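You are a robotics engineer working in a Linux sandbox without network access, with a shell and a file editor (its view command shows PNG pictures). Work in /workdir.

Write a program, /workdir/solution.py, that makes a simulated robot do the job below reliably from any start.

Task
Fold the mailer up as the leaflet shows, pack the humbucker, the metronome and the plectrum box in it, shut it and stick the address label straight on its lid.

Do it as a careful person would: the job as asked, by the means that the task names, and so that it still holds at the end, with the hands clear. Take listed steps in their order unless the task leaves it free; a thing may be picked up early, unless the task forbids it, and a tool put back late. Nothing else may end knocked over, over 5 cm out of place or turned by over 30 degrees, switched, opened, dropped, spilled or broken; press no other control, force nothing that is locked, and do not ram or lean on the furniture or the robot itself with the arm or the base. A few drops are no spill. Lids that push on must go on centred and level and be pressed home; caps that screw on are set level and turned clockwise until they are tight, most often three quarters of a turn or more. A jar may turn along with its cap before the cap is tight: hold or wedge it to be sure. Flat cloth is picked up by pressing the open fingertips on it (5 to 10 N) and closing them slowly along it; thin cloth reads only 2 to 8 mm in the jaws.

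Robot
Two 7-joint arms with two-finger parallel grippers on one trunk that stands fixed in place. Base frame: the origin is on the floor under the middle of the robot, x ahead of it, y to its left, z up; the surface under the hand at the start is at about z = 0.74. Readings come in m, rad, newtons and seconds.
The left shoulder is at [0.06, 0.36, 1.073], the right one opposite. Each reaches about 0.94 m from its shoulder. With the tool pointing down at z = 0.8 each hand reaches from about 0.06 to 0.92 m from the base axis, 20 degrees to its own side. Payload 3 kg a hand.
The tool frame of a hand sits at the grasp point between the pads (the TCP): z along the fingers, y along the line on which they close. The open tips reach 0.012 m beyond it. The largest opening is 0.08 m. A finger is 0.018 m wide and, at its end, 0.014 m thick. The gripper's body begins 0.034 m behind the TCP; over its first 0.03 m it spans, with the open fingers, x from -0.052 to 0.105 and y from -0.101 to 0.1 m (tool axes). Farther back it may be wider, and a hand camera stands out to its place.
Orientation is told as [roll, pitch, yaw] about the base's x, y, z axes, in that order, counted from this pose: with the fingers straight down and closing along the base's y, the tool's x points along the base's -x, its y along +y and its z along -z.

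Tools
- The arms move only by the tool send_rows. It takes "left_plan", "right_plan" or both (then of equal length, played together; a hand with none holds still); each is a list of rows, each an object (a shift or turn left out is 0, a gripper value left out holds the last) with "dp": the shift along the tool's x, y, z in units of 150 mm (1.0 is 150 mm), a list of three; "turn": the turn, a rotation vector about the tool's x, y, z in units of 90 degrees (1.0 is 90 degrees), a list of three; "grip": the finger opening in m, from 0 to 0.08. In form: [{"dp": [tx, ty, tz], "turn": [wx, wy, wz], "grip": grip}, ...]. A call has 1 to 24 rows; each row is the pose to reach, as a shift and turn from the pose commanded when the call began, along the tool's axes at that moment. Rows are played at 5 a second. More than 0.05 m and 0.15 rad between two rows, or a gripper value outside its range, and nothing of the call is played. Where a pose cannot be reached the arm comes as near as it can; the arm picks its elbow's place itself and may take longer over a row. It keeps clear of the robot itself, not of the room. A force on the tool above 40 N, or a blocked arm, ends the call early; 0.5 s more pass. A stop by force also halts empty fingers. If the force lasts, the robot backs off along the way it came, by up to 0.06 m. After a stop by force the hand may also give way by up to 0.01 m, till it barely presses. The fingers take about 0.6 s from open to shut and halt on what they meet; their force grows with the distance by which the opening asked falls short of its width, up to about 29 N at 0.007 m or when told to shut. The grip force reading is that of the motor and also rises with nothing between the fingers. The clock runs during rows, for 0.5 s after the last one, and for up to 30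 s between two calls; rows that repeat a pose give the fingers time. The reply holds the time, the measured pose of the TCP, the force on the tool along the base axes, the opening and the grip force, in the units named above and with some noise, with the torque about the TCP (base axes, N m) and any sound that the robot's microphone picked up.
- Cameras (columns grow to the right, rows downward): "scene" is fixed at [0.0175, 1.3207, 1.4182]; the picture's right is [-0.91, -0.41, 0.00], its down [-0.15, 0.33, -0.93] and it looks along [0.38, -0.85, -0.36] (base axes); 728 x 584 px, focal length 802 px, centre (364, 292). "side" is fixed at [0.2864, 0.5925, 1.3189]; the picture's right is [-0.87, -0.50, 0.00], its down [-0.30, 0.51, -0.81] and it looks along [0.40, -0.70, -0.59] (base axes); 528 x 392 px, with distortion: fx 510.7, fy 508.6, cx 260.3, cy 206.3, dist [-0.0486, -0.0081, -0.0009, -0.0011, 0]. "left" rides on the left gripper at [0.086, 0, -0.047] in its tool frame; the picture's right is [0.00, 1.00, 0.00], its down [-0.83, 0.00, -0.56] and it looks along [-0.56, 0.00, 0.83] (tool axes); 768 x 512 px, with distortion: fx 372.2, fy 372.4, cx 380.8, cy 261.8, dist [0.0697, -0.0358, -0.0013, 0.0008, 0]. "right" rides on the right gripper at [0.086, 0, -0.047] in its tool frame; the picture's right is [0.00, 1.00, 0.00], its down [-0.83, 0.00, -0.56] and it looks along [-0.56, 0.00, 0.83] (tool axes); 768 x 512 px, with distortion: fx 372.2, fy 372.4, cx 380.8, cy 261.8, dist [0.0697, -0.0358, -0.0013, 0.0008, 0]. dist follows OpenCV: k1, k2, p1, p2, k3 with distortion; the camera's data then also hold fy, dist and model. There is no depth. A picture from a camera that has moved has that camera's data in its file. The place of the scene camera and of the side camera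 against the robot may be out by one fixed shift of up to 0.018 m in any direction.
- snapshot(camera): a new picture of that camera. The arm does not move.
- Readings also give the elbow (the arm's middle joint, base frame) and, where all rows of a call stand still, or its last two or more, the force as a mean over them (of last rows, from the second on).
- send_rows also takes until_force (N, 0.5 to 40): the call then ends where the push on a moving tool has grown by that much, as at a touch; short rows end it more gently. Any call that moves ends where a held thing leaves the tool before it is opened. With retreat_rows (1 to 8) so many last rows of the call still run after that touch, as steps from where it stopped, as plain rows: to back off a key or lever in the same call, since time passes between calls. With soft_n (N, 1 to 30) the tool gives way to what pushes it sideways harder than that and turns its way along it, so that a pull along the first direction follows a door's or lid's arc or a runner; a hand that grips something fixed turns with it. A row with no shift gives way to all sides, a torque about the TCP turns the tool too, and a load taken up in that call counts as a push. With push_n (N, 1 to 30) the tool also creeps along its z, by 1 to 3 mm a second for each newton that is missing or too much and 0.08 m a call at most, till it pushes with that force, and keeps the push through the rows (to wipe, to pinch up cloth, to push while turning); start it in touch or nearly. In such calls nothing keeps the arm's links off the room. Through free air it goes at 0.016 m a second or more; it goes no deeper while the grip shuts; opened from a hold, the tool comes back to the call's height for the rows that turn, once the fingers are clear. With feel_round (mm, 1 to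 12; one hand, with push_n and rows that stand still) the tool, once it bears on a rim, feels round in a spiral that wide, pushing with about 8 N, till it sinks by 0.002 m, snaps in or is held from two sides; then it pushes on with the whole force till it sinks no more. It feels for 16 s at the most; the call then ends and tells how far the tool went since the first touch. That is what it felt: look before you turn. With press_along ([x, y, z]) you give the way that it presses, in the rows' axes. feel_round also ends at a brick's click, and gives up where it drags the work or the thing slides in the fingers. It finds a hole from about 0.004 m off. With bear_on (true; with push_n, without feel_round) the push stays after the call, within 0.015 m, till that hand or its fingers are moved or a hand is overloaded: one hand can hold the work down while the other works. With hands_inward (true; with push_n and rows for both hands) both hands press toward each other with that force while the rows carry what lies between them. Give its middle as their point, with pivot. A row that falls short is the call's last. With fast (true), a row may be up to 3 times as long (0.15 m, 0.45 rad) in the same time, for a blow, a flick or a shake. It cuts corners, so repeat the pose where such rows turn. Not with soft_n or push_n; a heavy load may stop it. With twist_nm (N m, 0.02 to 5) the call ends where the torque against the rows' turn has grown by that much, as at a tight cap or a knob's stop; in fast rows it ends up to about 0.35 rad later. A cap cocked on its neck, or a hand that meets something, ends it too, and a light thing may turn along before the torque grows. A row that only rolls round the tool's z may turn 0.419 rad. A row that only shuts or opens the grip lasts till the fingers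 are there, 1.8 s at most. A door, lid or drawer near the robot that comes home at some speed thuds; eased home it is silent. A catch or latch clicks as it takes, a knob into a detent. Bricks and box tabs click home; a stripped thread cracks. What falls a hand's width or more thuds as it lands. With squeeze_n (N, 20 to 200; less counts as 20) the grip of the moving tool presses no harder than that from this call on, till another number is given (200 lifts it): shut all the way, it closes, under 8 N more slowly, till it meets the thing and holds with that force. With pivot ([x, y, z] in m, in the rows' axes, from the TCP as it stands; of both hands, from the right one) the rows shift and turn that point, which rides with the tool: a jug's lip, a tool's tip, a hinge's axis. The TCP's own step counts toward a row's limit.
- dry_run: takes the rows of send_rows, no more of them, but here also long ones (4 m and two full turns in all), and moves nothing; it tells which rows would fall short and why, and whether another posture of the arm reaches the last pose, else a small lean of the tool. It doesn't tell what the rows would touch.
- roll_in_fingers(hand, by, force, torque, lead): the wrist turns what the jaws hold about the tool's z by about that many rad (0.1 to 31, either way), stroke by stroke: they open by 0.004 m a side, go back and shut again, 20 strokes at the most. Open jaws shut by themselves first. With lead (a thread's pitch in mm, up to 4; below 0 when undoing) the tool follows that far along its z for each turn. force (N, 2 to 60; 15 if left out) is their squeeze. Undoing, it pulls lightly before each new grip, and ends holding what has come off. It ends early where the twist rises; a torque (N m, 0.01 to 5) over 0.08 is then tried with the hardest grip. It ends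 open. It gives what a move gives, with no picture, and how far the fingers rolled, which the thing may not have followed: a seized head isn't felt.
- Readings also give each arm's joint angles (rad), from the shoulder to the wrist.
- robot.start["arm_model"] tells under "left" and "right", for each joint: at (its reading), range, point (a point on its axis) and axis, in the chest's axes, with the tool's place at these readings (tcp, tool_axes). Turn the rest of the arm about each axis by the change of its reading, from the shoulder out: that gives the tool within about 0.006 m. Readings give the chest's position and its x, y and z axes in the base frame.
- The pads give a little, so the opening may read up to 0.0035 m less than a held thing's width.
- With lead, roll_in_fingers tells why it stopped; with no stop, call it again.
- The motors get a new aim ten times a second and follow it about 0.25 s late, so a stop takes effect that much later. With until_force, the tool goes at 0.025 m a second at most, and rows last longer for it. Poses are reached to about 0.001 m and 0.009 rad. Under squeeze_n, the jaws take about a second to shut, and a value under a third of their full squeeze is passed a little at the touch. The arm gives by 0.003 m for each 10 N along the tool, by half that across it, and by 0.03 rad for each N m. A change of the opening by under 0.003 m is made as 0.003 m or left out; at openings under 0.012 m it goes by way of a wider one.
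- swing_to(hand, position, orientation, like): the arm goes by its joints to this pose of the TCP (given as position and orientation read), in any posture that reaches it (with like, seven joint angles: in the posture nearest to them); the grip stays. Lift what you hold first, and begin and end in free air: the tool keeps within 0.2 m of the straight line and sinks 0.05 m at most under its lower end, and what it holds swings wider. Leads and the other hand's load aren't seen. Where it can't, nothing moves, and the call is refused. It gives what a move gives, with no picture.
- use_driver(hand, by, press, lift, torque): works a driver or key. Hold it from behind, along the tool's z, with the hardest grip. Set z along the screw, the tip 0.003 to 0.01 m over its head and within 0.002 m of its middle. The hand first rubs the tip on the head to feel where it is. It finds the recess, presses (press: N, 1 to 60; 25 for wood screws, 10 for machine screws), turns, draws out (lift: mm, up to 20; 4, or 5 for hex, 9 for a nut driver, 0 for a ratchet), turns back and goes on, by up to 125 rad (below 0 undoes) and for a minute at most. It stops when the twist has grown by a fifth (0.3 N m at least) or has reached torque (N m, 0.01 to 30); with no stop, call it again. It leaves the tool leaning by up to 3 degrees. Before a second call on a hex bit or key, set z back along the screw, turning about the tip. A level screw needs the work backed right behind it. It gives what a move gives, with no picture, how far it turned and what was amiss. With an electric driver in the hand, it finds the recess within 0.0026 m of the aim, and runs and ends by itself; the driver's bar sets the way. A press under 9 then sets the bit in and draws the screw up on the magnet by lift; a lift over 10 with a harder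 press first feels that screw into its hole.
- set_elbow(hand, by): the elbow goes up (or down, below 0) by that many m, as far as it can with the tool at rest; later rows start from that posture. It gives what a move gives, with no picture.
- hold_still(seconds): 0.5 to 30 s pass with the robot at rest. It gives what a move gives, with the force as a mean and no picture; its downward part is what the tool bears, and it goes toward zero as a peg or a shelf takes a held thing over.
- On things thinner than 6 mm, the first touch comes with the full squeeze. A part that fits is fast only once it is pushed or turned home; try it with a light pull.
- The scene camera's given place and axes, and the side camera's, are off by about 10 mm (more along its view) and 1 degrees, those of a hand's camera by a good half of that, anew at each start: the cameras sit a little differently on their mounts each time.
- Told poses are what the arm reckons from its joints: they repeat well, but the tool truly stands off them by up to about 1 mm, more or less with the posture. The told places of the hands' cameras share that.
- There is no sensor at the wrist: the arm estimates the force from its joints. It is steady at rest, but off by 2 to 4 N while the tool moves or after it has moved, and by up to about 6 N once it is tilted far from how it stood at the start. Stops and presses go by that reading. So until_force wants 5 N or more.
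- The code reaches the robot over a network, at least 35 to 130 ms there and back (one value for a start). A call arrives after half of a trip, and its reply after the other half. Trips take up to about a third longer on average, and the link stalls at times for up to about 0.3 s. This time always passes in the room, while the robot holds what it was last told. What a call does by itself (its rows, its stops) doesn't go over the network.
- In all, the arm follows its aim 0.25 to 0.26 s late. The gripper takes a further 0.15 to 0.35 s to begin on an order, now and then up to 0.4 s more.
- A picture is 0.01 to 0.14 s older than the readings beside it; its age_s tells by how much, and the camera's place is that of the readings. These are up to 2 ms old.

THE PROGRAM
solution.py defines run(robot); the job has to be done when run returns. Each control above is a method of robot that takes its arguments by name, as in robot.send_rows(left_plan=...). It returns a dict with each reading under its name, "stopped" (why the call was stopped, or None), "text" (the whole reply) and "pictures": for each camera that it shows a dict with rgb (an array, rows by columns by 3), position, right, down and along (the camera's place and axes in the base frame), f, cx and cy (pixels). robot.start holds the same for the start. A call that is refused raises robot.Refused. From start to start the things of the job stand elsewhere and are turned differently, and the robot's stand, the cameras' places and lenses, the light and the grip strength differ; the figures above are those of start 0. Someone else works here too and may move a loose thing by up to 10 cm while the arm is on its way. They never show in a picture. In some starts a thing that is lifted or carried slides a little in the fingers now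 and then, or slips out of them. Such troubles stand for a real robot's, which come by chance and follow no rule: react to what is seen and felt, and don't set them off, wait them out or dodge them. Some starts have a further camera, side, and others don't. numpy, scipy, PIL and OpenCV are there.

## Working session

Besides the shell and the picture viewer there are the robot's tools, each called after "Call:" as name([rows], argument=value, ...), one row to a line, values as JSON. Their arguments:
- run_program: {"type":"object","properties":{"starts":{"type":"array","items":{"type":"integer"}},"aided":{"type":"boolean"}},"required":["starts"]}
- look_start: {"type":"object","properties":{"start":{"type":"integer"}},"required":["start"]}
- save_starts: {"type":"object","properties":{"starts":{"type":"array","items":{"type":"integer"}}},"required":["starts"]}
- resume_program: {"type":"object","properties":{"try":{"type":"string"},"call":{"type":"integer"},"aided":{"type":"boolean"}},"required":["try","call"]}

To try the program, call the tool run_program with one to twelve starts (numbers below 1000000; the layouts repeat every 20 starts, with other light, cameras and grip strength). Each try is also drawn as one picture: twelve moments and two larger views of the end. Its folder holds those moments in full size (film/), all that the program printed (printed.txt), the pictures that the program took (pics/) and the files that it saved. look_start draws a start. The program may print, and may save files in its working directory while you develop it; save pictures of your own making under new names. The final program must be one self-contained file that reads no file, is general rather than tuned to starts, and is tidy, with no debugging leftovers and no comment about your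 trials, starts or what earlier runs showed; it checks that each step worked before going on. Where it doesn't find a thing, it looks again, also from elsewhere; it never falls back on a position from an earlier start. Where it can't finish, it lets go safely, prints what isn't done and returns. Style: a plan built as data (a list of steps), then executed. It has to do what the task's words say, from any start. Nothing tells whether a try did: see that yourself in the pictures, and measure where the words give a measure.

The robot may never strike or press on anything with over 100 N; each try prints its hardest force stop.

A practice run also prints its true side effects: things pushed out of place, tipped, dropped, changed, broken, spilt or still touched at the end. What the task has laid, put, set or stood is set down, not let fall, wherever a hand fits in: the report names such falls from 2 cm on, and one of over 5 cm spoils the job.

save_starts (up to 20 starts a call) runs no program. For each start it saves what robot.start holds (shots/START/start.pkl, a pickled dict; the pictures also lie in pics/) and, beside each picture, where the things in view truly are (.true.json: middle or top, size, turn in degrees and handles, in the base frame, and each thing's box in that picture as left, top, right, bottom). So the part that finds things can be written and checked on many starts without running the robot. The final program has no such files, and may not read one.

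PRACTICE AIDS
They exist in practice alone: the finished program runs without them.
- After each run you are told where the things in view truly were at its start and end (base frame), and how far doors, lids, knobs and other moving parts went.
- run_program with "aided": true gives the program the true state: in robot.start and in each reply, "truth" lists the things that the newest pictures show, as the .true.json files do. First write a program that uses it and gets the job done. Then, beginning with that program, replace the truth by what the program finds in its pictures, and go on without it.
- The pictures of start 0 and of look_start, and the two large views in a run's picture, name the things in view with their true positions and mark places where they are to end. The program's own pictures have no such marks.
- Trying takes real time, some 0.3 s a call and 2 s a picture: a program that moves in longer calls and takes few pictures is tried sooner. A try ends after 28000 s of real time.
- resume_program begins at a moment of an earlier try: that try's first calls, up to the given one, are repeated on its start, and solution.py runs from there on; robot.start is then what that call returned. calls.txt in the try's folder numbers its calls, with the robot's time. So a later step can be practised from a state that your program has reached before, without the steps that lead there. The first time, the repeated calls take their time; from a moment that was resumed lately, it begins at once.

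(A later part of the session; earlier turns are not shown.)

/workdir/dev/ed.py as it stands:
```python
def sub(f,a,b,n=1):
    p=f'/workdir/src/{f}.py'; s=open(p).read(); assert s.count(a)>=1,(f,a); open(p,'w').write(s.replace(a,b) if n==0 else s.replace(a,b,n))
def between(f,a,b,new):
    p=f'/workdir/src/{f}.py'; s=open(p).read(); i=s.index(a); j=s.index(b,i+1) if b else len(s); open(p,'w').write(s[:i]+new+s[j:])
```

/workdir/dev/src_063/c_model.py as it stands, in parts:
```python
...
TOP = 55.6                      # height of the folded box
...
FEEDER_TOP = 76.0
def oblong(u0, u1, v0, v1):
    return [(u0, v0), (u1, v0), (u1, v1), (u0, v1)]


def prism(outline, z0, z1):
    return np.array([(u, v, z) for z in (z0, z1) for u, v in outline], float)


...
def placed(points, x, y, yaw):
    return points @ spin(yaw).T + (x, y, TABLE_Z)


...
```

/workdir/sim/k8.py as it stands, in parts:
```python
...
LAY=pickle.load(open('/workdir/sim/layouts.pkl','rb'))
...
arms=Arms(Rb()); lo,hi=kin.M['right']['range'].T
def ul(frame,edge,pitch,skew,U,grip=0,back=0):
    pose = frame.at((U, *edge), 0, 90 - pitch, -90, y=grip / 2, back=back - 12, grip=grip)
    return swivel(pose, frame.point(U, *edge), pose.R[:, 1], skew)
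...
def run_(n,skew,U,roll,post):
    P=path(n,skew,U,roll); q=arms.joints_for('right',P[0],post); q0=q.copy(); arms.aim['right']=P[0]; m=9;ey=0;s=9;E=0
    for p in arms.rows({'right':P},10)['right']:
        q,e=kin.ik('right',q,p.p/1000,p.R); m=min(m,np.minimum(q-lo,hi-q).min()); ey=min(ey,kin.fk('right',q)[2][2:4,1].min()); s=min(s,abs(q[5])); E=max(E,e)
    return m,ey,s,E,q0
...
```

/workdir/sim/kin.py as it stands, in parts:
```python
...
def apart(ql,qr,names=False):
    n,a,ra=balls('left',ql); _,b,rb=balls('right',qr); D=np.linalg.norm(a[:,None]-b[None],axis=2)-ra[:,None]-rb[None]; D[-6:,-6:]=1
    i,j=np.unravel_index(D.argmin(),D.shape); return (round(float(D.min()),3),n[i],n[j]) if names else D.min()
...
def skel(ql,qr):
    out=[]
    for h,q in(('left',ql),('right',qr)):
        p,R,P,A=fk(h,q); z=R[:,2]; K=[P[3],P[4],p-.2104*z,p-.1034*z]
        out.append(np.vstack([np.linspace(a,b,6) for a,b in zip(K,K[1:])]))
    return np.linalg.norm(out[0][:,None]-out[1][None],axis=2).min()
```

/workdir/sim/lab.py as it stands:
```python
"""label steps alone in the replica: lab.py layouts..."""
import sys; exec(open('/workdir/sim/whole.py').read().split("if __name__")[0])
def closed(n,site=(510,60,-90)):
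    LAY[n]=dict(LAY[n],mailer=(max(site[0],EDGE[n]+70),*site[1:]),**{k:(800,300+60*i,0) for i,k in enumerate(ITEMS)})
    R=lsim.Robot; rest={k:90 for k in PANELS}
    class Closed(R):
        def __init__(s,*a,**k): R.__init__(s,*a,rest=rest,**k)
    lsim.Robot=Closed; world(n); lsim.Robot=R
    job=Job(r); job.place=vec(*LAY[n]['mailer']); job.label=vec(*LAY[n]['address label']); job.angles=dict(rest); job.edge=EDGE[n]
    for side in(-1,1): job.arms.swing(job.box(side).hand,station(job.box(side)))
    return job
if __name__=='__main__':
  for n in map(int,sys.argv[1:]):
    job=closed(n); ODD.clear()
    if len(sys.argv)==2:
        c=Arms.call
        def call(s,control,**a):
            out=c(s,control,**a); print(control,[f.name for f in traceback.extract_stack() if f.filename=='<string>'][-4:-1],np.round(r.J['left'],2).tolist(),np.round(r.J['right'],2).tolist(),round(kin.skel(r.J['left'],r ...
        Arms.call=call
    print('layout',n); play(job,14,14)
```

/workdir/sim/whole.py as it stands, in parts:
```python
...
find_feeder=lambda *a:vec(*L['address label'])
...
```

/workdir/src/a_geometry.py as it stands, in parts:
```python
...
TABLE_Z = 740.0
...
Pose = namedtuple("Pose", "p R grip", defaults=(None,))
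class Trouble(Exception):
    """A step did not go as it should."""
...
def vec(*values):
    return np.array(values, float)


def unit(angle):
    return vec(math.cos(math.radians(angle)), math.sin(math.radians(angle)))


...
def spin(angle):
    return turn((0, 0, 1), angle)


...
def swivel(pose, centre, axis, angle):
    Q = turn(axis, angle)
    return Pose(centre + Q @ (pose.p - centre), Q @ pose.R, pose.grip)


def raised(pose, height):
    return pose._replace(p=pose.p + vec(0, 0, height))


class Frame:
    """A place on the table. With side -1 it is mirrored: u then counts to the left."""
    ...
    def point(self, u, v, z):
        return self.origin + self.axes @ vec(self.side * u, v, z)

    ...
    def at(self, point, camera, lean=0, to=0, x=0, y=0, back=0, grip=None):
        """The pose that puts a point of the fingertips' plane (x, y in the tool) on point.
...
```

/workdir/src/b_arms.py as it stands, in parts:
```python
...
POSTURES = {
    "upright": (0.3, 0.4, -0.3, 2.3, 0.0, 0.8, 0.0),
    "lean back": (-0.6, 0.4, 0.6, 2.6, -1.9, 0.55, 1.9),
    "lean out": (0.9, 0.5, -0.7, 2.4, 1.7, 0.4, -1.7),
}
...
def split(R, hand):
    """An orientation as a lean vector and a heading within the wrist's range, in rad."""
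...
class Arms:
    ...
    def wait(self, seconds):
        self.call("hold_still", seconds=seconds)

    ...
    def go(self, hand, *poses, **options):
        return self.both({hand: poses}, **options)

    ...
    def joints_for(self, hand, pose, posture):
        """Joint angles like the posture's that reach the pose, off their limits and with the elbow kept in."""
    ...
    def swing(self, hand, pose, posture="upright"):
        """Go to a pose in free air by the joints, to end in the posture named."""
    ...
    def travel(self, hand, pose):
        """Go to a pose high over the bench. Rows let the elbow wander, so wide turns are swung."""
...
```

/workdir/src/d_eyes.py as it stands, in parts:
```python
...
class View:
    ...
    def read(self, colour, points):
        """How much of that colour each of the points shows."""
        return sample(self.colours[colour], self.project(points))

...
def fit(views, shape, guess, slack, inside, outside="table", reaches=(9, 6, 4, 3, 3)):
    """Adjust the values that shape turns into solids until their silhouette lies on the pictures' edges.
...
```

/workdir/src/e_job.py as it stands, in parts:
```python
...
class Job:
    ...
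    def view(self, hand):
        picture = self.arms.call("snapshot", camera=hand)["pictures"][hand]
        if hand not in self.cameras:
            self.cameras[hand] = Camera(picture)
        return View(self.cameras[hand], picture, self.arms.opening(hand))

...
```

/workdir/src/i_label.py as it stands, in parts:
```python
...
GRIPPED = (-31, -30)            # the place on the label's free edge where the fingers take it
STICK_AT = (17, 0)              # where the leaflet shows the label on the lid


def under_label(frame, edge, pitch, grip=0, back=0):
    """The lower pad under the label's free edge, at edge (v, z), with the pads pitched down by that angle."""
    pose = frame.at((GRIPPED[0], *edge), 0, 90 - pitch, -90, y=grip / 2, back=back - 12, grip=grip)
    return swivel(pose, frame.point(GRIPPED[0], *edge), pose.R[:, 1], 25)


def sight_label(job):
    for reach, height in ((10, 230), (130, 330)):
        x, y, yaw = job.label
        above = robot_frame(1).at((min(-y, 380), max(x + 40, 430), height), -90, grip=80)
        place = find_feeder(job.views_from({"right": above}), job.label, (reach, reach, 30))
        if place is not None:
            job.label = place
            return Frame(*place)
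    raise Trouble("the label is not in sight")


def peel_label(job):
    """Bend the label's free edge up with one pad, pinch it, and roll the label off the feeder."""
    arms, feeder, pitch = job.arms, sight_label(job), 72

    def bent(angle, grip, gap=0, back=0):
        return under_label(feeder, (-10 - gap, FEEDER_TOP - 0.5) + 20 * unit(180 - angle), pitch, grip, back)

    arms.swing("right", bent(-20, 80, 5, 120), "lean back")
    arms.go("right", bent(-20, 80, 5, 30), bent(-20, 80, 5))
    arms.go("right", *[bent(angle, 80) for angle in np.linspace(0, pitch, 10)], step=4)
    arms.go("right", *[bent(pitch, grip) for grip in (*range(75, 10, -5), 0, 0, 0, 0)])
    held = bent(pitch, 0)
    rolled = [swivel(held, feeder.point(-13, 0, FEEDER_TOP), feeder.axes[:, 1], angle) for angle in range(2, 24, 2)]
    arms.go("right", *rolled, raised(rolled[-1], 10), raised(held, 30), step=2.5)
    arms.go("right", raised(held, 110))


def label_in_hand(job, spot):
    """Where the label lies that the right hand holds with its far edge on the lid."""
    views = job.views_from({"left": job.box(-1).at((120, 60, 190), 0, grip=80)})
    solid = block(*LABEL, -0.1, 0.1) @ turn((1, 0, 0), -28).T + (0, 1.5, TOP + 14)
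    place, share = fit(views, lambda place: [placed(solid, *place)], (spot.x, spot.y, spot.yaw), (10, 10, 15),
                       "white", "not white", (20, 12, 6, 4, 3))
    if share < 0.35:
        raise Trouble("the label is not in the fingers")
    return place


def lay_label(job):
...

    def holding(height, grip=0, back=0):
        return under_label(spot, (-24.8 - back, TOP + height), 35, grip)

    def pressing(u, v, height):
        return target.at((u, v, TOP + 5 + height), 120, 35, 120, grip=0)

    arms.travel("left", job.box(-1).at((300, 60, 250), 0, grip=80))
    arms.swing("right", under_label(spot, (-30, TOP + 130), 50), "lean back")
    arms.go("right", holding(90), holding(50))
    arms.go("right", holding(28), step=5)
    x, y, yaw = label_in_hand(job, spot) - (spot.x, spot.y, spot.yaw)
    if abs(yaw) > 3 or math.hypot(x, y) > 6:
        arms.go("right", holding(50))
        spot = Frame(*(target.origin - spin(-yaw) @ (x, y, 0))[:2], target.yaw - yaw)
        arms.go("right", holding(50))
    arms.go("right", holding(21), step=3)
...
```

```bash
cd /workdir && cat > sim/k9.py <<'EOF'
exec(open('/workdir/sim/k8.py').read().split("if __name__")[0])
POSTURES['lean in']=(0.0,0.4,0.0,2.5,-1.6,0.6,1.6)
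def path(n,skew,U,roll,pitch=72):
    f=Frame(*LAY[n]['address label'])
    bent=lambda a,g,gap=0,back=0: ul(f,(-10-gap,FEEDER_TOP-.5)+20*unit(180-a),pitch,skew,U,g,back)
    held=bent(pitch,0); rolled=[swivel(held,f.point(math.copysign(13,U),0,76),f.axes[:,1],a*roll/22*(1 if U<0 else -1)) for a in range(2,24,2)]
    aside=lambda p,z:p._replace(p=vec(max(p.p[0],480),p.p[1]+60,TABLE_Z+z))
    return [aside(bent(-20,80),170),bent(-20,80,5,30),bent(-20,80,5),*[bent(a,80) for a in(0,36,72)],bent(72,40),held,*rolled,raised(rolled[-1],10),raised(held,30),raised(held,50),aside(held,180)]
for skew,U,roll in((30,-31,22),(40,-31,22),(40,-31,14),(45,-31,22)):
   for post in('lean in',):
    R=[run_(n,skew,U,roll,post) for n in range(20)]
    print(skew,U,roll,post); print('  margin',*[f'{r[0]:.2f}'[1:]+('!' if r[3]>1e-3 else '') for r in R]); print('  elbow ',*[f'{-r[1]*1000:.0f}' for r in R]); print('  q6    ',*[f'{r[2]:.2f}'[1:] for r in R])
for site in((510,60),(520,0),(470,120),(560,60)):
  T=Frame(*Frame(*site,-90).point(17,0,0)[:2],-90)
  for skew in(25,40,45):
    p=ul(T,(-24.8,TOP+21),35,skew,-31); out=[]
    for post in('lean back','lean in'):
      qr=arms.joints_for('right',p,post)
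      for lean,to in((35,120),(35,90),(45,100),(45,75)):
        ql=arms.joints_for('left',T.at((-20,22,TOP+2),to,lean,to),'upright'); out.append((round(kin.skel(ql,qr),3),round(kin.apart(ql,qr),3)))
      print(site,skew,post,qr.round(2),[f'{a}/{b}' for a,b in out[-4:]])
EOF
python3 sim/k9.py
```

```text
30 -31 22 lean in
  margin .80 .87 .87 .24 .49 .02 .27 .49 .14 .75 .67 .58 .51 .68 .65 .17 .20 .74 .17 .00!
  elbow  378 383 393 365 364 385 397 413 427 378 401 366 432 365 380 370 371 380 373 447
  q6     .45 .50 .33 .18 .38 .15 .00 .00 .00 .32 .15 .46 .00 .42 .34 .22 .22 .45 .17 .02
40 -31 22 lean in
  margin .87 .95 .91 .28 .57 .03 .25 .51 .29 .80 .70 .67 .52 .76 .71 .21 .24 .82 .19 .01!
  elbow  369 373 372 359 363 373 384 380 400 364 373 365 391 359 372 363 362 374 367 486
  q6     .68 .72 .48 .41 .62 .36 .05 .09 .01 .51 .25 .70 .04 .65 .57 .45 .45 .68 .39 .24
40 -31 14 lean in
  margin .94 .02 .94 .32 .64 .06 .25 .51 .29 .84 .70 .75 .52 .83 .77 .26 .29 .89 .23 .00!
  elbow  360 362 358 359 360 367 375 369 391 354 360 360 381 350 365 363 360 367 367 483
  q6     .84 .88 .60 .58 .79 .53 .22 .22 .11 .65 .36 .88 .17 .82 .73 .62 .62 .85 .56 .40
45 -31 22 lean in
  margin .92 .00 .93 .31 .61 .05 .23 .51 .27 .83 .71 .72 .52 .80 .75 .24 .27 .86 .21 .00!
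  elbow  364 368 364 359 363 368 379 373 396 359 364 364 385 355 369 362 360 371 363 443
  q6     .79 .84 .57 .52 .74 .47 .16 .18 .05 .61 .34 .82 .13 .77 .68 .56 .56 .80 .50 .35
(510, 60) 25 lean back [ 0.57  0.76  0.52  1.9  -1.53  1.36  0.69] ['0.183/0.042', '0.189/0.058', '0.205/0.071', '0.174/0.081']
(510, 60) 25 lean in [ 0.97  0.68  0.06  1.9  -1.31  1.13  0.66] ['0.183/0.042', '0.192/0.058', '0.208/0.071', '0.179/0.081']
(510, 60) 40 lean back [ 0.71  0.88  0.45  1.67 -1.33  1.59  0.6 ] ['0.177/0.036', '0.178/0.056', '0.19/0.066', '0.16/0.071']
(510, 60) 40 lean in [ 0.99  0.81  0.1   1.69 -1.13  1.42  0.55] ['0.177/0.036', '0.183/0.056', '0.195/0.066', '0.167/0.057']
(510, 60) 45 lean back [ 0.71  0.94  0.48  1.58 -1.31  1.7   0.58] ['0.175/0.033', '0.175/0.055', '0.185/0.064', '0.158/0.065']
(510, 60) 45 lean in [ 0.99  0.87  0.11  1.6  -1.08  1.52  0.52] ['0.175/0.033', '0.182/0.055', '0.191/0.064', '0.166/0.049']
(520, 0) 25 lean back [ 0.46  0.67  0.53  2.06 -1.59  1.3   0.74] ['0.183/0.042', '0.183/0.058', '0.2/0.071', '0.162/0.081']
(520, 0) 25 lean in [ 0.9   0.59  0.05  2.07 -1.4   1.06  0.72] ['0.183/0.042', '0.184/0.058', '0.202/0.071', '0.163/0.081']
(520, 0) 40 lean back [ 0.59  0.77  0.46  1.87 -1.37  1.52  0.65] ['0.177/0.036', '0.169/0.056', '0.182/0.066', '0.147/0.076']
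(520, 0) 40 lean in [ 0.92  0.71  0.08  1.88 -1.19  1.33  0.6 ] ['0.177/0.036', '0.172/0.056', '0.186/0.066', '0.152/0.065']
(520, 0) 45 lean back [ 0.68  0.8   0.38  1.79 -1.28  1.57  0.62] ['0.174/0.033', '0.164/0.055', '0.177/0.064', '0.142/0.063']
(520, 0) 45 lean in [ 0.92  0.76  0.09  1.81 -1.13  1.43  0.57] ['0.175/0.033', '0.167/0.055', '0.181/0.064', '0.146/0.053']
(470, 120) 25 lean back [ 0.73  0.83  0.49  1.75 -1.44  1.43  0.66] ['0.183/0.042', '0.197/0.058', '0.208/0.071', '0.189/0.081']
(470, 120) 25 lean in [ 1.07  0.76  0.09  1.76 -1.21  1.22  0.62] ['0.183/0.042', '0.199/0.058', '0.208/0.071', '0.196/0.078']
(470, 120) 40 lean back [ 1.    0.92  0.24  1.5  -1.13  1.58  0.54] ['0.177/0.036', '0.196/0.056', '0.203/0.066', '0.191/0.065']
(470, 120) 40 lean in [ 1.08  0.91  0.12  1.51 -1.06  1.53  0.52] ['0.177/0.036', '0.196/0.056', '0.203/0.066', '0.194/0.062']
(470, 120) 45 lean back [ 0.82  1.06  0.52  1.38 -1.3   1.82  0.55] ['0.175/0.033', '0.19/0.055', '0.201/0.064', '0.186/0.074']
(470, 120) 45 lean in [ 1.08  0.97  0.13  1.4  -1.03  1.63  0.48] ['0.175/0.033', '0.195/0.055', '0.201/0.064', '0.196/0.061']
(560, 60) 25 lean back [ 0.53  0.81  0.5   1.8  -1.58  1.33  0.62] ['0.183/0.042', '0.179/0.058', '0.186/0.071', '0.149/0.075']
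(560, 60) 25 lean in [ 0.91  0.74  0.05  1.8  -1.34  1.1   0.59] ['0.183/0.042', '0.181/0.058', '0.188/0.071', '0.151/0.076']
(560, 60) 40 lean back [ 0.62  0.96  0.5   1.56 -1.43  1.61  0.53] ['0.177/0.036', '0.167/0.056', '0.172/0.066', '0.141/0.062']
(560, 60) 40 lean in [ 0.93  0.88  0.08  1.58 -1.16  1.4   0.48] ['0.177/0.036', '0.17/0.056', '0.176/0.066', '0.141/0.052']
(560, 60) 45 lean back [ 0.7   0.99  0.42  1.47 -1.34  1.66  0.49] ['0.175/0.033', '0.165/0.055', '0.171/0.064', '0.137/0.059']
(560, 60) 45 lean in [ 0.94  0.93  0.09  1.48 -1.12  1.5   0.44] ['0.175/0.033', '0.168/0.055', '0.175/0.064', '0.137/0.042']
```

```bash
cd /workdir && cat > sim/k10.py <<'EOF'
exec(open('/workdir/sim/k9.py').read().split("for skew,U,roll in")[0])
print(lo,hi)
for n in(19,5,8):
  for skew in(40,):
    P=path(n,skew,-31,22); q=arms.joints_for('right',P[0],'lean in'); print(n,skew)
    for i,p in enumerate(P):
        if 8<i<18: continue
        q=arms.joints_for('right',p,'lean in'); t=kin.fk('right',q); print('  ',i,(p.p).round(0),q.round(2),t[2][3].round(3),round(np.linalg.norm(t[0]*1000-p.p),1))
EOF
python3 sim/k10.py
```

```text
[-2.86234 -1.72788 -2.86234  0.10472 -2.86234 -0.57596 -3.64774] [2.86234 1.72788 2.86234 3.03687 2.86234 3.12414 2.07694]
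19 40
   0 [ 480. -306.  910.] [ 0.23 -0.05  0.09  2.65 -1.23  0.78 -0.31] [ 0.124 -0.338  1.392] 0.0
   1 [ 359. -349.  843.] [ 0.16 -0.1   0.11  2.97 -1.53  0.71  0.06] [ 0.107 -0.343  1.396] 0.0
   2 [ 369. -367.  821.] [ 0.09  0.02  0.11  2.91 -1.69  0.71  0.16] [ 0.146 -0.343  1.387] 0.0
   3 [ 373. -366.  828.] [ 0.09 -0.01  0.11  2.91 -1.66  0.7   0.12] [ 0.139 -0.344  1.39 ] 0.0
   4 [ 377. -365.  840.] [ 0.08 -0.06  0.11  2.92 -1.61  0.69  0.06] [ 0.123 -0.346  1.393] 0.0
   5 [ 387. -363.  847.] [ 0.09 -0.07  0.1   2.9  -1.58  0.69  0.02] [ 0.12  -0.346  1.394] 0.0
   6 [ 368. -367.  841.] [ 0.08 -0.08  0.12  2.95 -1.62  0.69  0.06] [ 0.115 -0.346  1.395] 0.0
   7 [ 349. -371.  835.] [ 0.06 -0.09  0.13  2.99 -1.65  0.69  0.12] [ 0.112 -0.346  1.395] 0.0
   8 [ 349. -371.  835.] [ 0.04 -0.11  0.12  3.   -1.67  0.65  0.1 ] [ 0.108 -0.348  1.396] 0.0
   18 [ 351. -379.  840.] [-0.24 -0.13  0.04  2.97 -1.84  0.21  0.01] [ 0.101 -0.367  1.397] 0.1
   19 [ 351. -379.  850.] [-0.25 -0.18  0.04  3.   -1.73  0.2  -0.11] [ 0.083 -0.363  1.399] 0.1
   20 [ 349. -371.  865.] [ 0.39 -0.25 -0.21  3.04 -1.55  0.75 -0.05] [ 0.067 -0.376  1.399] 1.5
   21 [ 349. -371.  885.] [ 0.49 -0.33 -0.29  3.04 -1.47  0.8  -0.15] [ 0.048 -0.394  1.398] 8.6
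   22 [ 480. -311.  920.] [ 0.23 -0.08  0.08  2.66 -1.21  0.78 -0.34] [ 0.114 -0.341  1.395] 0.0
5 40
   0 [ 480. -347.  910.] [ 0.14  0.03  0.13  2.54 -0.94  1.   -0.22] [ 0.15  -0.336  1.386] 0.0
   1 [ 372. -386.  843.] [ 0.06 -0.01  0.14  2.84 -1.17  0.83  0.05] [ 0.138 -0.344  1.39 ] 0.0
   2 [ 374. -406.  821.] [-0.04  0.08  0.15  2.82 -1.31  0.8   0.13] [ 0.167 -0.351  1.382] 0.0
   3 [ 378. -407.  828.] [-0.03  0.06  0.15  2.82 -1.28  0.8   0.1 ] [ 0.16  -0.351  1.384] 0.0
   4 [ 381. -408.  840.] [-0.02  0.01  0.14  2.83 -1.25  0.81  0.05] [ 0.147 -0.351  1.388] 0.0
   5 [ 391. -411.  847.] [-0.03  0.    0.13  2.81 -1.23  0.81  0.01] [ 0.144 -0.351  1.389] 0.0
   6 [ 373. -406.  841.] [-0.01 -0.01  0.13  2.85 -1.24  0.81  0.05] [ 0.14 -0.35  1.39] 0.0
   7 [ 354. -401.  835.] [ 0.01 -0.02  0.14  2.89 -1.25  0.8   0.09] [ 0.136 -0.348  1.39 ] 0.0
   8 [ 354. -402.  835.] [ 0.01 -0.04  0.11  2.9  -1.26  0.76  0.09] [ 0.13  -0.35   1.392] 0.0
   18 [ 352. -409.  840.] [-0.09 -0.14 -0.12  2.98 -1.41  0.36  0.  ] [ 0.096 -0.373  1.397] 0.1
   19 [ 352. -409.  850.] [-0.   -0.2  -0.21  3.   -1.34  0.39 -0.07] [ 0.077 -0.377  1.399] 0.1
   20 [ 354. -401.  865.] [ 0.12 -0.15  0.04  2.93 -1.14  0.84 -0.03] [ 0.093 -0.352  1.398] 0.0
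   21 [ 354. -401.  885.] [ 0.2  -0.24 -0.03  2.94 -1.09  0.89 -0.1 ] [ 0.066 -0.361  1.4  ] 0.0
   22 [ 480. -341.  920.] [ 0.16  0.01  0.13  2.53 -0.91  1.02 -0.24] [ 0.143 -0.336  1.388] 0.0
8 40
   0 [ 483. -363.  910.] [-0.   -0.11  0.01  2.73 -1.85  0.44 -0.3 ] [ 0.107 -0.359  1.396] 0.0
   1 [ 463. -414.  843.] [-0.15  0.08  0.04  2.71 -2.3   0.48  0.08] [ 0.167 -0.372  1.381] 0.0
   2 [ 479. -426.  821.] [-0.24  0.19  0.11  2.64 -2.37  0.51  0.12] [ 0.198 -0.384  1.368] 0.0
   3 [ 482. -424.  828.] [-0.22  0.17  0.1   2.63 -2.34  0.49  0.1 ] [ 0.194 -0.382  1.37 ] 0.0
   4 [ 485. -422.  840.] [-0.2   0.14  0.08  2.64 -2.3   0.47  0.06] [ 0.184 -0.379  1.375] 0.0
   5 [ 494. -416.  847.] [-0.17  0.13  0.06  2.62 -2.25  0.46  0.01] [ 0.182 -0.376  1.376] 0.0
   6 [ 478. -427.  841.] [-0.21  0.12  0.07  2.66 -2.33  0.46  0.07] [ 0.179 -0.379  1.377] 0.0
   7 [ 462. -437.  835.] [-0.25  0.12  0.08  2.69 -2.4   0.48  0.13] [ 0.176 -0.383  1.377] 0.0
   8 [ 463. -438.  835.] [-0.27  0.12  0.08  2.67 -2.41  0.43  0.12] [ 0.176 -0.385  1.377] 0.0
   18 [ 467. -444.  840.] [-0.09  0.22 -0.24  2.47 -2.46 -0.07  0.15] [ 0.204 -0.393  1.364] 0.0
   19 [ 467. -444.  850.] [-0.06  0.18 -0.31  2.5  -2.29 -0.08 -0.04] [ 0.194 -0.393  1.369] 0.0
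   20 [ 462. -437.  865.] [-0.19  0.01  0.01  2.71 -2.33  0.41  0.02] [ 0.145 -0.376  1.388] 0.0
   21 [ 462. -437.  885.] [-0.18 -0.05 -0.02  2.73 -2.26  0.37 -0.07] [ 0.124 -0.374  1.393] 0.0
   22 [ 480. -377.  920.] [-0.05 -0.15  0.01  2.75 -1.86  0.4  -0.34] [ 0.094 -0.361  1.398] 0.0
```

```bash
cd /workdir && python3 - <<'EOF'
exec(open('dev/ed.py').read())
sub('src/b_arms.py','''    "lean out":''','''    "lean in": (0.0, 0.4, 0.0, 2.5, -1.6, 0.6, 1.6),
    "lean out":''')
between('src/i_label.py','def under_label','def label_in_hand','''def under_label(frame, edge, pitch, grip=0, back=0):
    """The lower pad under the label's free edge, at edge (v, z), with the pads pitched down by that angle.

    The hand also leans in sideways, which keeps the wrist away from the shoulder.
    """
    pose = frame.at((GRIPPED[0], *edge), 0, 90 - pitch, -90, y=grip / 2, back=back - 12, grip=grip)
    return swivel(pose, frame.point(GRIPPED[0], *edge), pose.R[:, 1], 40)


def beside_feeder(feeder, height, grip):
    pose = under_label(feeder, (-30, height), PEEL_PITCH, grip)
    return pose._replace(p=vec(max(pose.p[0], 480), pose.p[1] + 60, pose.p[2]))


def sight_label(job):
    job.arms.swing("right", beside_feeder(Frame(*job.label), 190, 80), "lean in")
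    for height, reach in ((190, 130), (290, 200)):
        job.arms.go("right", beside_feeder(Frame(*job.label), height, 80))
        job.arms.wait(0.5)
        place = find_feeder([job.view("right")], job.label, (reach, reach, 45))
        if place is not None:
            job.label = place
            return Frame(*place)
    raise Trouble("the label is not in sight")


def peel_label(job):
    """Bend the label's free edge up with one pad, pinch it, and roll the label off the feeder."""
    arms, feeder = job.arms, sight_label(job)

    def bent(angle, grip, gap=0, back=0):
        return under_label(feeder, (-10 - gap, FEEDER_TOP - 0.5) + 20 * unit(180 - angle), PEEL_PITCH, grip, back)

    arms.go("right", beside_feeder(feeder, 160, 80), bent(-20, 80, 5, 35), bent(-20, 80, 5))
    arms.go("right", *[bent(angle, 80) for angle in np.linspace(0, PEEL_PITCH, 10)], step=4)
    arms.go("right", *[bent(PEEL_PITCH, grip) for grip in (*range(75, 10, -5), 0, 0, 0, 0)])
    held = bent(PEEL_PITCH, 0)
    rolled = [swivel(held, feeder.point(-13, 0, FEEDER_TOP), feeder.axes[:, 1], angle) for angle in range(2, 22, 2)]
    arms.go("right", *rolled, raised(rolled[-1], 10), step=2.5)
    arms.go("right", under_label(feeder, (0, 130), PEEL_PITCH), step=5)
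    arms.go("right", beside_feeder(feeder, 190, 0))


''')
sub('src/i_label.py','''STICK_AT =''','''PEEL_PITCH = 72                 # any steeper, and the open upper finger would meet the feeder
STICK_AT =''')
sub('src/i_label.py','TOP + 130), 50), "lean back")','TOP + 130), 50), "lean in")')
EOF
(timeout 500 python3 sim/lab.py 0 1 2 3 4 5 6 7 8 9 > /tmp/l1.txt 2>&1 & timeout 500 python3 sim/lab.py 10 11 12 13 14 15 16 17 18 19 > /tmp/l2.txt 2>&1; wait); cat /tmp/l1.txt /tmp/l2.txt | grep -v "^==" | cut -c1-330 | sed 's/ t=.*//'
```

```text
layout 0
    True
    !! watch elbow y -0.428; watch apart 0.181
layout 1
    True
    !! watch elbow y -0.43; watch apart 0.181
layout 2
    True
    !! watch elbow y -0.453; watch apart 0.181
layout 3
    True
    !! watch apart 0.181
layout 4
    True
    !! watch elbow y -0.428; watch apart 0.181
layout 5
    True
    !! watch right q4 2.94; watch elbow y -0.482; watch apart 0.181
layout 6
    True
    !! watch right q4 2.96; watch elbow y -0.498; watch apart 0.181
layout 7
    True
    !! watch elbow y -0.471; watch apart 0.181
layout 8
    True
    !! watch elbow y -0.526; watch right q4 2.94; watch apart 0.181
layout 9
    True
    !! watch elbow y -0.443; watch apart 0.181
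layout 10
    True
    !! watch elbow y -0.478; watch apart 0.181
layout 11
    True
    !! watch elbow y -0.412; watch apart 0.181
layout 12
    True
    !! watch elbow y -0.491; watch apart 0.181
layout 13
    True
    !! watch elbow y -0.423; watch apart 0.181
layout 14
    True
    !! watch elbow y -0.434; watch apart 0.181
layout 15
    True
    !! watch apart 0.181
layout 16
    True
    !! watch apart 0.181
layout 17
    True
    !! watch elbow y -0.422; watch apart 0.181
layout 18
    True
    !! watch apart 0.181
layout 19
Trouble while trying to lay the label on the lid: swing_to was refused: swing
    TrueTraceback (most recent call last):
  File "<stdin>", line 2, in <module>
  File "<string>", line 2, in sub
FileNotFoundError: [Errno 2] No such file or directory: '/workdir/src/src/b_arms.py.py'
```

```bash
cd /workdir && cat dev/ed.py; python3 - <<'EOF'
exec(open('dev/ed.py').read())
sub('b_arms','''    "lean out":''','''    "lean in": (0.0, 0.4, 0.0, 2.5, -1.6, 0.6, 1.6),
    "lean out":''')
between('i_label','def under_label','def label_in_hand','''def under_label(frame, edge, pitch, grip=0, back=0):
    """The lower pad under the label's free edge, at edge (v, z), with the pads pitched down by that angle.

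    The hand also leans in sideways, which keeps the wrist away from the shoulder.
    """
    pose = frame.at((GRIPPED[0], *edge), 0, 90 - pitch, -90, y=grip / 2, back=back - 12, grip=grip)
    return swivel(pose, frame.point(GRIPPED[0], *edge), pose.R[:, 1], 40)


def beside_feeder(feeder, height, grip):
    pose = under_label(feeder, (-30, height), PEEL_PITCH, grip)
    return pose._replace(p=vec(max(pose.p[0], 480), pose.p[1] + 60, pose.p[2]))


def sight_label(job):
    job.arms.swing("right", beside_feeder(Frame(*job.label), 190, 80), "lean in")
    for height, reach in ((190, 130), (290, 200)):
        job.arms.go("right", beside_feeder(Frame(*job.label), height, 80))
        job.arms.wait(0.5)
        place = find_feeder([job.view("right")], job.label, (reach, reach, 45))
        if place is not None:
            job.label = place
            return Frame(*place)
    raise Trouble("the label is not in sight")


def peel_label(job):
    """Bend the label's free edge up with one pad, pinch it, and roll the label off the feeder."""
    arms, feeder = job.arms, sight_label(job)

    def bent(angle, grip, gap=0, back=0):
        return under_label(feeder, (-10 - gap, FEEDER_TOP - 0.5) + 20 * unit(180 - angle), PEEL_PITCH, grip, back)

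    arms.go("right", beside_feeder(feeder, 160, 80), bent(-20, 80, 5, 35), bent(-20, 80, 5))
    arms.go("right", *[bent(angle, 80) for angle in np.linspace(0, PEEL_PITCH, 10)], step=4)
    arms.go("right", *[bent(PEEL_PITCH, grip) for grip in (*range(75, 10, -5), 0, 0, 0, 0)])
    held = bent(PEEL_PITCH, 0)
    rolled = [swivel(held, feeder.point(-13, 0, FEEDER_TOP), feeder.axes[:, 1], angle) for angle in range(2, 22, 2)]
    arms.go("right", *rolled, raised(rolled[-1], 10), step=2.5)
    arms.go("right", under_label(feeder, (0, 130), PEEL_PITCH), step=5)
    arms.go("right", beside_feeder(feeder, 190, 0))


''')
sub('i_label','''STICK_AT =''','''PEEL_PITCH = 72                 # any steeper, and the open upper finger would meet the feeder
STICK_AT =''')
sub('i_label','TOP + 130), 50), "lean back")','TOP + 130), 50), "lean in")')
EOF
(timeout 500 python3 sim/lab.py 0 1 2 3 4 5 6 7 8 9 > /tmp/l1.txt 2>&1 & timeout 500 python3 sim/lab.py 10 11 12 13 14 15 16 17 18 19 > /tmp/l2.txt 2>&1; wait); cat /tmp/l1.txt /tmp/l2.txt | grep -v "^==" | cut -c1-330 | sed 's/ t=.*//' | tr '\n' ' ' | sed 's/layout/\nlayout/g; s/  */ /g'
```

```text
def sub(f,a,b,n=1):
    p=f'/workdir/src/{f}.py'; s=open(p).read(); assert s.count(a)>=1,(f,a); open(p,'w').write(s.replace(a,b) if n==0 else s.replace(a,b,n))
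def between(f,a,b,new):
    p=f'/workdir/src/{f}.py'; s=open(p).read(); i=s.index(a); j=s.index(b,i+1) if b else len(s); open(p,'w').write(s[:i]+new+s[j:])

layout 0 Trouble while trying to lay the label on the lid: left force passed its limit [208.8 154.1 39.8] True !! watch front wall+right:body 3.8; watch left:body+right:body 205.0; watch apart 0.18; watch elbow y -0.429 
layout 1 Trouble while trying to lay the label on the lid: left force passed its limit [209.6 154.6 39.9] True !! watch front wall+right:body 3.7; watch left:body+right:body 205.8; watch apart 0.136; watch elbow y -0.428 
layout 2 Trouble while trying to lay the label on the lid: left force passed its limit [210.1 152.8 35.1] True !! watch front wall+right:body 4.7; watch right:body+table 77.6; watch left:body+right:body 204.7; watch apart 0.18; watch elbow y -0.437 
layout 3 True !! watch front wall+right:body 5.6; watch right:body+table 6.0; watch apart 0.174; watch left:body+right:body 11.6 
layout 4 True !! watch front wall+right:body 3.8; watch right:body+table 4.6; watch apart 0.175; watch left:body+right:body 2.6 
layout 5 True !! watch right q4 2.96; watch front wall+right:body 3.8; watch right:body+table 9.1; watch apart 0.175; watch left:body+right:body 19.7 
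layout 6 Trouble while trying to lay the label on the lid: left force passed its limit [196.6 138.3 33.6] True !! watch elbow y -0.441; watch front wall+right:body 5.1; watch right:body+table 74.0; watch left:body+right:body 189.5; watch apart 0.18 
layout 7 Trouble while trying to lay the label on the lid: left force passed its limit [196.6 138.3 33.6] True !! watch elbow y -0.437; watch front wall+right:body 4.8; watch right:body+table 74.0; watch left:body+right:body 189.6; watch apart 0.18 
layout 8 True !! watch elbow y -0.489; watch front wall+right:body 5.2; watch right:body+table 13.4; watch apart 0.175; watch left:body+right:body 19.0 
layout 9 True !! watch front wall+right:body 4.9; watch right:body+table 4.5; watch apart 0.175; watch left:body+right:body 9.0 
layout 10 True !! watch front wall+right:body 4.6; watch right:body+table 4.8; watch apart 0.175; watch left:body+right:body 9.7 
layout 11 True !! watch front wall+right:body 3.9; watch right:body+table 5.0; watch apart 0.175; watch left:body+right:body 10.0 
layout 12 Trouble while trying to lay the label on the lid: left force passed its limit [196.6 138.3 33.6] True !! watch elbow y -0.45; watch front wall+right:body 4.8; watch right:body+table 74.0; watch left:body+right:body 189.5; watch apart 0.18 
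layout 13 True !! watch front wall+right:body 3.5; watch right:body+table 11.5; watch apart 0.175; watch left:body+right:body 24.4 
layout 14 True !! watch front wall+right:body 3.7; watch apart 0.175; watch left:body+right:body 5.6 
layout 15 Trouble while trying to lay the label on the lid: left force passed its limit [91.5 81.3 60.5] True !! watch front wall+right:body 4.8; watch left:body+right:body 106.7; watch right:body+table 1.0; watch elbow y -0.436 
layout 16 Trouble while trying to lay the label on the lid: left force passed its limit [89.5 79.5 59.2] True !! watch front wall+right:body 4.7; watch left:body+right:body 104.3; watch right:body+table 9.2; watch elbow y -0.436 
layout 17 True !! watch front wall+right:body 3.8; watch apart 0.175; watch left:body+right:body 3.6 
layout 18 Trouble while trying to lay the label on the lid: left force passed its limit [91.7 81.5 60.7] True !! watch front wall+right:body 4.8; watch left:body+right:body 106.9; watch right:body+table 2.3; watch elbow y -0.436 
layout 19 Trouble while trying to lay the label on the lid: left force passed its limit [180.9 128.7 80.5] True !! watch right q4 2.94; watch front wall+right:body 3.4; watch right:body+table 86.7; watch left:body+right:body 184.4; watch elbow y -0.437 
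```

```bash
cd /workdir && python3 - <<'EOF'
exec(open('dev/ed.py').read())
between('i_label','def label_in_hand','def find_label_on_lid','''def label_in_hand(job, spot):
    """Where the label lies that the right hand holds with its far part flat on the lid."""
    job.arms.wait(0.5)
    solid = prism(oblong(-40, 40, -10, 30), TOP, TOP + 0.5)
    place, share = fit([job.view("right")], lambda place: [placed(solid, *place)], (spot.x, spot.y, spot.yaw),
                       (10, 10, 15), "white", "not white", (45, 24, 12, 6, 4))
    if share < 0.3:
        raise Trouble("the label is not in the fingers")
    return place


def lay_label(job):
    """Lay the label's far part flat on the lid, press it on with the upper finger, and draw the lower one away."""
    arms, box = job.arms, job.box()
    target = spot = Frame(*box.point(*STICK_AT, 0)[:2], box.yaw)

    def laying(slope, pitch, grip=0):
        bend = (30, TOP + 1) + 40 * unit(180 - slope)
        return under_label(spot, bend + 20 * unit(180 - pitch), pitch, grip)

    arms.travel("left", job.box(-1).at((380, 0, 280), 0, grip=80))
    arms.go("right", raised(laying(45, 72), 90))
    for last in (False, False, True):
        way = [raised(laying(45, 45), 25), *[laying(slope, 90 - slope) for slope in range(45, -1, -5)]]
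        arms.go("right", *way, step=6)
        x, y, yaw = label_in_hand(job, spot) - (spot.x, spot.y, spot.yaw)
        spot_wanted = Frame(*(target.origin - spin(-yaw) @ (x, y, 0))[:2], target.yaw - yaw)
        if last or abs(spot_wanted.yaw - spot.yaw) < 2.5 and np.linalg.norm(spot_wanted.origin - spot.origin) < 6:
            break
        arms.go("right", *way[::-1], step=6)
        spot = spot_wanted
    arms.go("right", *[laying(0, 90, grip) for grip in (4, 8, 12, 16, 20, 20)])
    arms.go("right", *[laying(0, pitch, 20) for pitch in (92, 94, 96, 98, 100, 102, 104, 106, 106, 106)])
    pressed = arms.aim["right"]
    arms.go("right", *[Pose(pressed.p - pressed.R[:, 1] * (grip - 20) / 2, pressed.R, grip) for grip in range(24, 60, 4)])
    arms.go("right", raised(arms.aim["right"], 20), step=4)
    arms.go("right", raised(arms.aim["right"], 110))


''')
EOF
python3 sim/lab.py 8 2>&1 | cut -c1-300 | sed "s/\[0.[0-9]*, -0.[0-9]*, -0.[0-9]*, 2.[0-9]*, [^]]*\] \[/[/"
```

```text
layout 8
== 14 lay the label on the lid
swing_to ['stick_label', 'peel_label', 'sight_label'] [-0.01, -0.22, 0.01, 2.76, -1.7, 0.41, -0.48] 0.559 {}
hold_still ['peel_label', 'sight_label', 'swing'] [-0.01, -0.22, 0.01, 2.76, -1.7, 0.41, -0.48] 0.559 {}
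send_rows ['sight_label', 'swing', 'go'] [-0.01, -0.22, 0.01, 2.76, -1.7, 0.41, -0.48] 0.559 {}
send_rows ['peel_label', 'sight_label', 'go'] [-0.01, -0.22, 0.01, 2.76, -1.7, 0.41, -0.48] 0.559 {}
hold_still ['stick_label', 'peel_label', 'sight_label'] [-0.01, -0.22, 0.01, 2.76, -1.7, 0.41, -0.48] 0.559 {}
send_rows ['stick_label', 'peel_label', 'go'] [-0.07, 0.19, -0.05, 2.63, -2.38, 0.49, 0.15] 0.63 {}
send_rows ['stick_label', 'peel_label', 'go'] [-0.05, 0.13, -0.06, 2.62, -2.26, 0.44, 0.03] 0.613 {}
send_rows ['stick_label', 'peel_label', 'go'] [-0.09, 0.12, -0.07, 2.68, -2.41, 0.47, 0.15] 0.642 {'watch elbow y': -0.413}
send_rows ['stick_label', 'peel_label', 'go'] [-0.12, 0.17, -0.23, 2.52, -2.3, -0.02, -0.04] 0.683 {'watch elbow y': -0.489}
send_rows ['stick_label', 'peel_label', 'go'] [-0.0, 0.02, -0.16, 2.68, -2.26, 0.4, -0.03] 0.626 {'watch elbow y': -0.476}
send_rows ['stick_label', 'peel_label', 'go'] [0.03, -0.18, -0.1, 2.76, -1.84, 0.4, -0.4] 0.58 {}
send_rows ['lay_label', 'travel', 'go'] [0.03, -0.18, -0.1, 2.76, -1.84, 0.4, -0.4] 0.752 {}
send_rows ['stick_label', 'lay_label', 'go'] [0.69, 0.66, 0.35, 1.53, -0.78, 1.57, -0.19] 0.242 {}
send_rows ['stick_label', 'lay_label', 'go'] [0.66, 0.87, 0.36, 1.47, -0.76, 1.49, -0.21] 0.281 {}
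send_rows ['stick_label', 'lay_label', 'go'] [0.63, 0.94, 0.39, 1.36, -0.68, 1.57, -0.36] 0.28 {}
send_rows ['stick_label', 'lay_label', 'go'] [0.63, 0.96, 0.38, 1.32, -0.69, 1.58, -0.38] 0.28 {}
send_rows ['stick_label', 'lay_label', 'go'] [0.62, 1.12, 0.41, 1.03, -0.58, 1.8, -0.63] 0.289 {}
send_rows ['stick_label', 'lay_label', 'go'] [0.63, 1.16, 0.4, 0.96, -0.59, 1.81, -0.65] 0.293 {}
Trouble while trying to lay the label on the lid: right force passed its limit [-11.5   0.3  40.9]
send_rows ['carry_out', 'back_off', 'go'] [0.63, 1.16, 0.4, 0.96, -0.59, 1.81, -0.65] 0.295 {}
send_rows ['carry_out', 'back_off', 'go'] [0.63, 1.16, 0.4, 0.96, -0.59, 1.81, -0.65] 0.337 {}
send_rows ['carry_out', 'back_off', 'go'] [0.62, 1.09, 0.41, 1.06, -0.6, 1.77, -0.6] 0.328 {}
send_rows ['carry_out', 'back_off', 'go'] [1.02, 1.15, -0.39, 0.53, -0.02, 2.13, -0.94] 0.218 {'watch right reach': 0.01}
send_rows ['play', 'carry_out', 'back_off'] [1.08, 0.16, -0.65, 2.01, -0.45, 1.51, -1.09] 0.349 {}
swing_to ['play', 'carry_out', 'back_off'] [1.08, 0.16, -0.65, 2.01, -0.45, 1.51, -1.09] 0.355 {}
hold_still ['carry_out', 'back_off', 'swing'] [1.08, 0.16, -0.65, 2.01, -0.45, 1.51, -1.09] 0.355 {}
send_rows ['back_off', 'swing', 'go'] [1.08, 0.16, -0.65, 2.01, -0.45, 1.51, -1.09] 0.355 {}
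swing_to ['play', 'carry_out', 'back_off'] [0.33, -0.3, -0.05, 2.47, -0.02, 0.97, 0.29] 0.48 {}
hold_still ['carry_out', 'back_off', 'swing'] [0.33, -0.3, -0.05, 2.47, -0.02, 0.97, 0.29] 0.48 {}
send_rows ['back_off', 'swing', 'go'] [0.33, -0.3, -0.05, 2.47, -0.02, 0.97, 0.3] 0.48 {}
send_rows ['views_from', 'travel', 'go'] [0.56, 0.33, 0.16, 1.92, -0.07, 0.89, 0.76] 0.204 {}
hold_still ['<lambda>', 'find_label_on_lid', 'views_from'] [0.56, 0.33, 0.16, 1.92, -0.07, 0.89, 0.76] 0.204 {}
    True t=53 [510.3  60.1 -90.2] fw90 bw91 l92 tf90 lfe90 lbe90 low90 lwt90 liw90 llw90 rfe90 rbe90 row90 rwt90 riw90 rlw90 | [800. 300.   0.] [800. 360.  -0.] [ 811.1  435.8 -116.4]
```

```bash
cd /workdir && cat > sim/k9.py <<'EOF'
exec(open('/workdir/sim/k8.py').read().split("if __name__")[0])
def path(n,skew,U,roll,pitch=72):
    f=Frame(*LAY[n]['address label'])
    bent=lambda a,g,gap=0,back=0: ul(f,(-10-gap,FEEDER_TOP-.5)+20*unit(180-a),max(pitch,a),skew,U,g,back)
    held=bent(90,0); rolled=[swivel(held,f.point(math.copysign(13,U),0,76),f.axes[:,1],a*roll/22*(1 if U<0 else -1)) for a in range(2,24,2)]
    aside=lambda p,z:p._replace(p=vec(max(p.p[0],500),p.p[1]+60,TABLE_Z+z))
    return [aside(held,190),aside(bent(-20,80),150),bent(-20,80,5,30),bent(-20,80,5),*[bent(a,80) for a in(0,36,72)],bent(90,80),held,*rolled,raised(rolled[-1],10),ul(f,(10,135),90,skew,U),aside(held,190)]
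if __name__=='__main__':
 for skew,U,roll in((20,-31,20),(25,-31,20),(30,-31,20),(30,-31,14),(35,-31,20)):
   for post in('lean in',):
    R=[run_(n,skew,U,roll,post) for n in range(20)]
    print(skew,U,roll,post); print('  margin',*[f'{r[0]:.2f}'[1:]+('!' if r[3]>1e-3 else '') for r in R]); print('  elbow ',*[f'{-r[1]*1000:.0f}' for r in R]); print('  q6    ',*[f'{r[2]:.2f}'[1:] for r in R])
EOF
python3 sim/k9.py; grep -n "box\|body" sim/lsim.py | cut -c1-420 | head; grep -h "edge" runs/06[0-3]*/printed.txt | cut -c1-220
```

```text
20 -31 20 lean in
  margin .89 .97 .95 .27 .52 .01 .29 .55 .25 .84 .73 .60 .55 .76 .74 .18 .22 .82 .18 .00
  elbow  417 427 428 360 377 386 376 395 408 412 413 384 408 395 408 362 362 415 363 397
  q6     .61 .65 .47 .33 .42 .26 .06 .06 .00 .50 .22 .46 .01 .54 .53 .30 .31 .56 .30 .26
25 -31 20 lean in
  margin .93 .01 .97 .29 .56 .03 .29 .57 .29 .87 .74 .65 .57 .79 .77 .20 .24 .85 .19 .00
  elbow  408 416 414 360 375 379 370 387 391 400 401 382 399 388 401 361 361 408 362 385
  q6     .68 .72 .55 .37 .51 .30 .18 .18 .09 .61 .32 .56 .13 .61 .59 .35 .37 .64 .34 .27
30 -31 20 lean in
  margin .96 .00 .99 .32 .60 .05 .29 .58 .32 .90 .75 .69 .58 .83 .80 .23 .27 .89 .22 .01
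  elbow  400 407 401 360 375 375 372 381 384 391 391 381 392 382 395 361 361 402 362 379
  q6     .75 .80 .65 .43 .60 .36 .25 .29 .19 .68 .42 .66 .24 .69 .65 .43 .44 .73 .40 .29
30 -31 14 lean in
  margin .01 .00 .99 .35 .66 .08 .30 .58 .33 .90 .75 .76 .58 .88 .84 .28 .31 .94 .25 .03
  elbow  391 397 388 359 372 370 371 372 384 380 380 378 383 375 388 360 359 395 361 372
  q6     .85 .90 .65 .52 .71 .44 .27 .29 .19 .71 .42 .78 .24 .80 .75 .53 .54 .83 .49 .35
35 -31 20 lean in
  margin .00 .97 .02 .34 .64 .07 .30 .59 .33 .93 .76 .74 .58 .87 .83 .26 .30 .93 .25 .03
  elbow  392 398 390 359 374 371 373 375 387 382 382 380 387 377 390 360 360 397 361 374
  q6     .84 .89 .74 .51 .69 .43 .27 .39 .20 .74 .52 .76 .35 .78 .73 .51 .52 .81 .48 .34
25:def box(x0,x1,y0,y1,z0,z1): return [(x,y,z) for x in(x0,x1) for y in(y0,y1) for z in(z0,z1)]
30:HAND={'body':box(-27,27,-101,101,-40,-34)+box(-32,32,-101,101,-75,-45)+box(-32,32,-88,88,-100,-75),'box':box(-52,-30,-20,20,-125,-50),'cam':cam_cube(),
31:      'rod':box(25,35,-6,6,-110,-98)+box(85,95,-6,6,-68,-56),'wrist':cyl(47,-300,-104)}
32:def finger(s): return {'tip':box(-9,9,0,s*14,-6,12),'root':box(-8,8,s*7,s*13.5,8,9)+box(-10.5,10.5,s*12,s*26,-36,-26)}
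33:ITEMS={'humbucker':((84,38,21),.15),'metronome':((64,40,18),.04),'plectrum box':((50,38,18),.02)}
38:    def body(p):
39:        n,par,pv,ax,polys,L=p; x=f'<body name="{n}" pos="0 0 0">'
45:        return x+''.join(body(k) for k in kids.get(n,[]))+'</body>'
46:    W=body(P[0]); act=''; eq=''; ex=''
51:        W+=f'<body name="{h}_m" mocap="true"/><body name="{h}" gravcomp="1"><freejoint name="{h}"/><inertial pos="0 0 0" mass="3" diaginertia=".03 .03 .03"/>'
   edge 450.0 {'front': array([525.,  40., -90.]), 'left': array([520.,  10., -90.]), 'right': array([520., 120., -90.]), 'packing': array([520.,  60., -90.])} [array([-4.9, -1.7,  0. ,  0. , -0.4,  0.9]), array([  8.9, 
   edge 350.5 {'front': array([425.5,  40. , -90. ]), 'left': array([510.,  10., -90.]), 'right': array([510., 120., -90.]), 'packing': array([510.,  60., -90.])} [array([ 2.8, -4.9,  3.1, -0. ,  0.5, -0.6]), array([ 0. 
   edge 251.5 {'front': array([326.5,  40. , -90. ]), 'left': array([510.,  10., -90.]), 'right': array([475., 110., -90.]), 'packing': array([510.,  60., -90.])} [array([ 3. , -8.6, -0. , -0.4,  0.1,  0. ]), array([ 1.9
   edge 399.5 {'front': array([474.5,  40. , -90. ]), 'left': array([510.,  10., -90.]), 'right': array([510., 120., -90.]), 'packing': array([510.,  60., -90.])} [array([ 3.9, -6.7,  3.1, -0.5, -0.1, -0.2]), array([ 1.2
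   edge 450.0 {'front': array([525.,  40., -90.]), 'left': array([520.,  10., -90.]), 'right': array([520., 120., -90.]), 'packing': array([520.,  60., -90.])} [array([-5.4, -1.6,  0.1,  0. , -0.3,  0.9]), array([  9.2, 
   edge 350.5 {'front': array([425.5,  40. , -90. ]), 'left': array([510.,  10., -90.]), 'right': array([510., 120., -90.]), 'packing': array([510.,  60., -90.])} [array([ 2.8, -4.8,  3.1, -0. ,  0.5, -0.6]), array([ 0. 
   edge 252.0 {'front': array([327.,  40., -90.]), 'left': array([465., -15., -90.]), 'right': array([470., 120., -90.]), 'packing': array([510.,  60., -90.])} [array([ 2.9, -9.1,  0. , -0.4,  0.2, -0. ]), array([ 2.2,  
   edge 399.5 {'front': array([474.5,  40. , -90. ]), 'left': array([510.,  10., -90.]), 'right': array([510., 120., -90.]), 'packing': array([510.,  60., -90.])} [array([ 3.7, -7. ,  3.2, -0.5, -0. , -0.2]), array([ 1.2
   edge 450.0 {'front': array([525.,  40., -90.]), 'left': array([520.,  10., -90.]), 'right': array([520., 120., -90.]), 'packing': array([520.,  60., -90.])} [array([-5.3, -1.8,  0.2,  0. , -0.3,  0.9]), array([  8.9, 
   edge 299.0 {'front': array([374.,  40., -90.]), 'left': array([510.,  15., -90.]), 'right': array([510., 170., -90.]), 'packing': array([510.,  60., -90.])} [array([ 3.5, -2.1, -3.5,  0. ,  0.6,  0. ]), array([ 2. , -
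   edge 251.75 {'front': array([326.8,  40. , -90. ]), 'left': array([465., -15., -90.]), 'right': array([470., 120., -90.]), 'packing': array([510.,  60., -90.])} [array([ 2.9, -9. , -0.1, -0.4,  0.2, -0. ]), array([ 2.
   edge 350.5 {'front': array([425.5,  40. , -90. ]), 'left': array([510.,  10., -90.]), 'right': array([510., 120., -90.]), 'packing': array([510.,  60., -90.])} [array([-1.6,  3. ,  6.2, -0.4, -0.5, -0.1]), array([ 4. 
```

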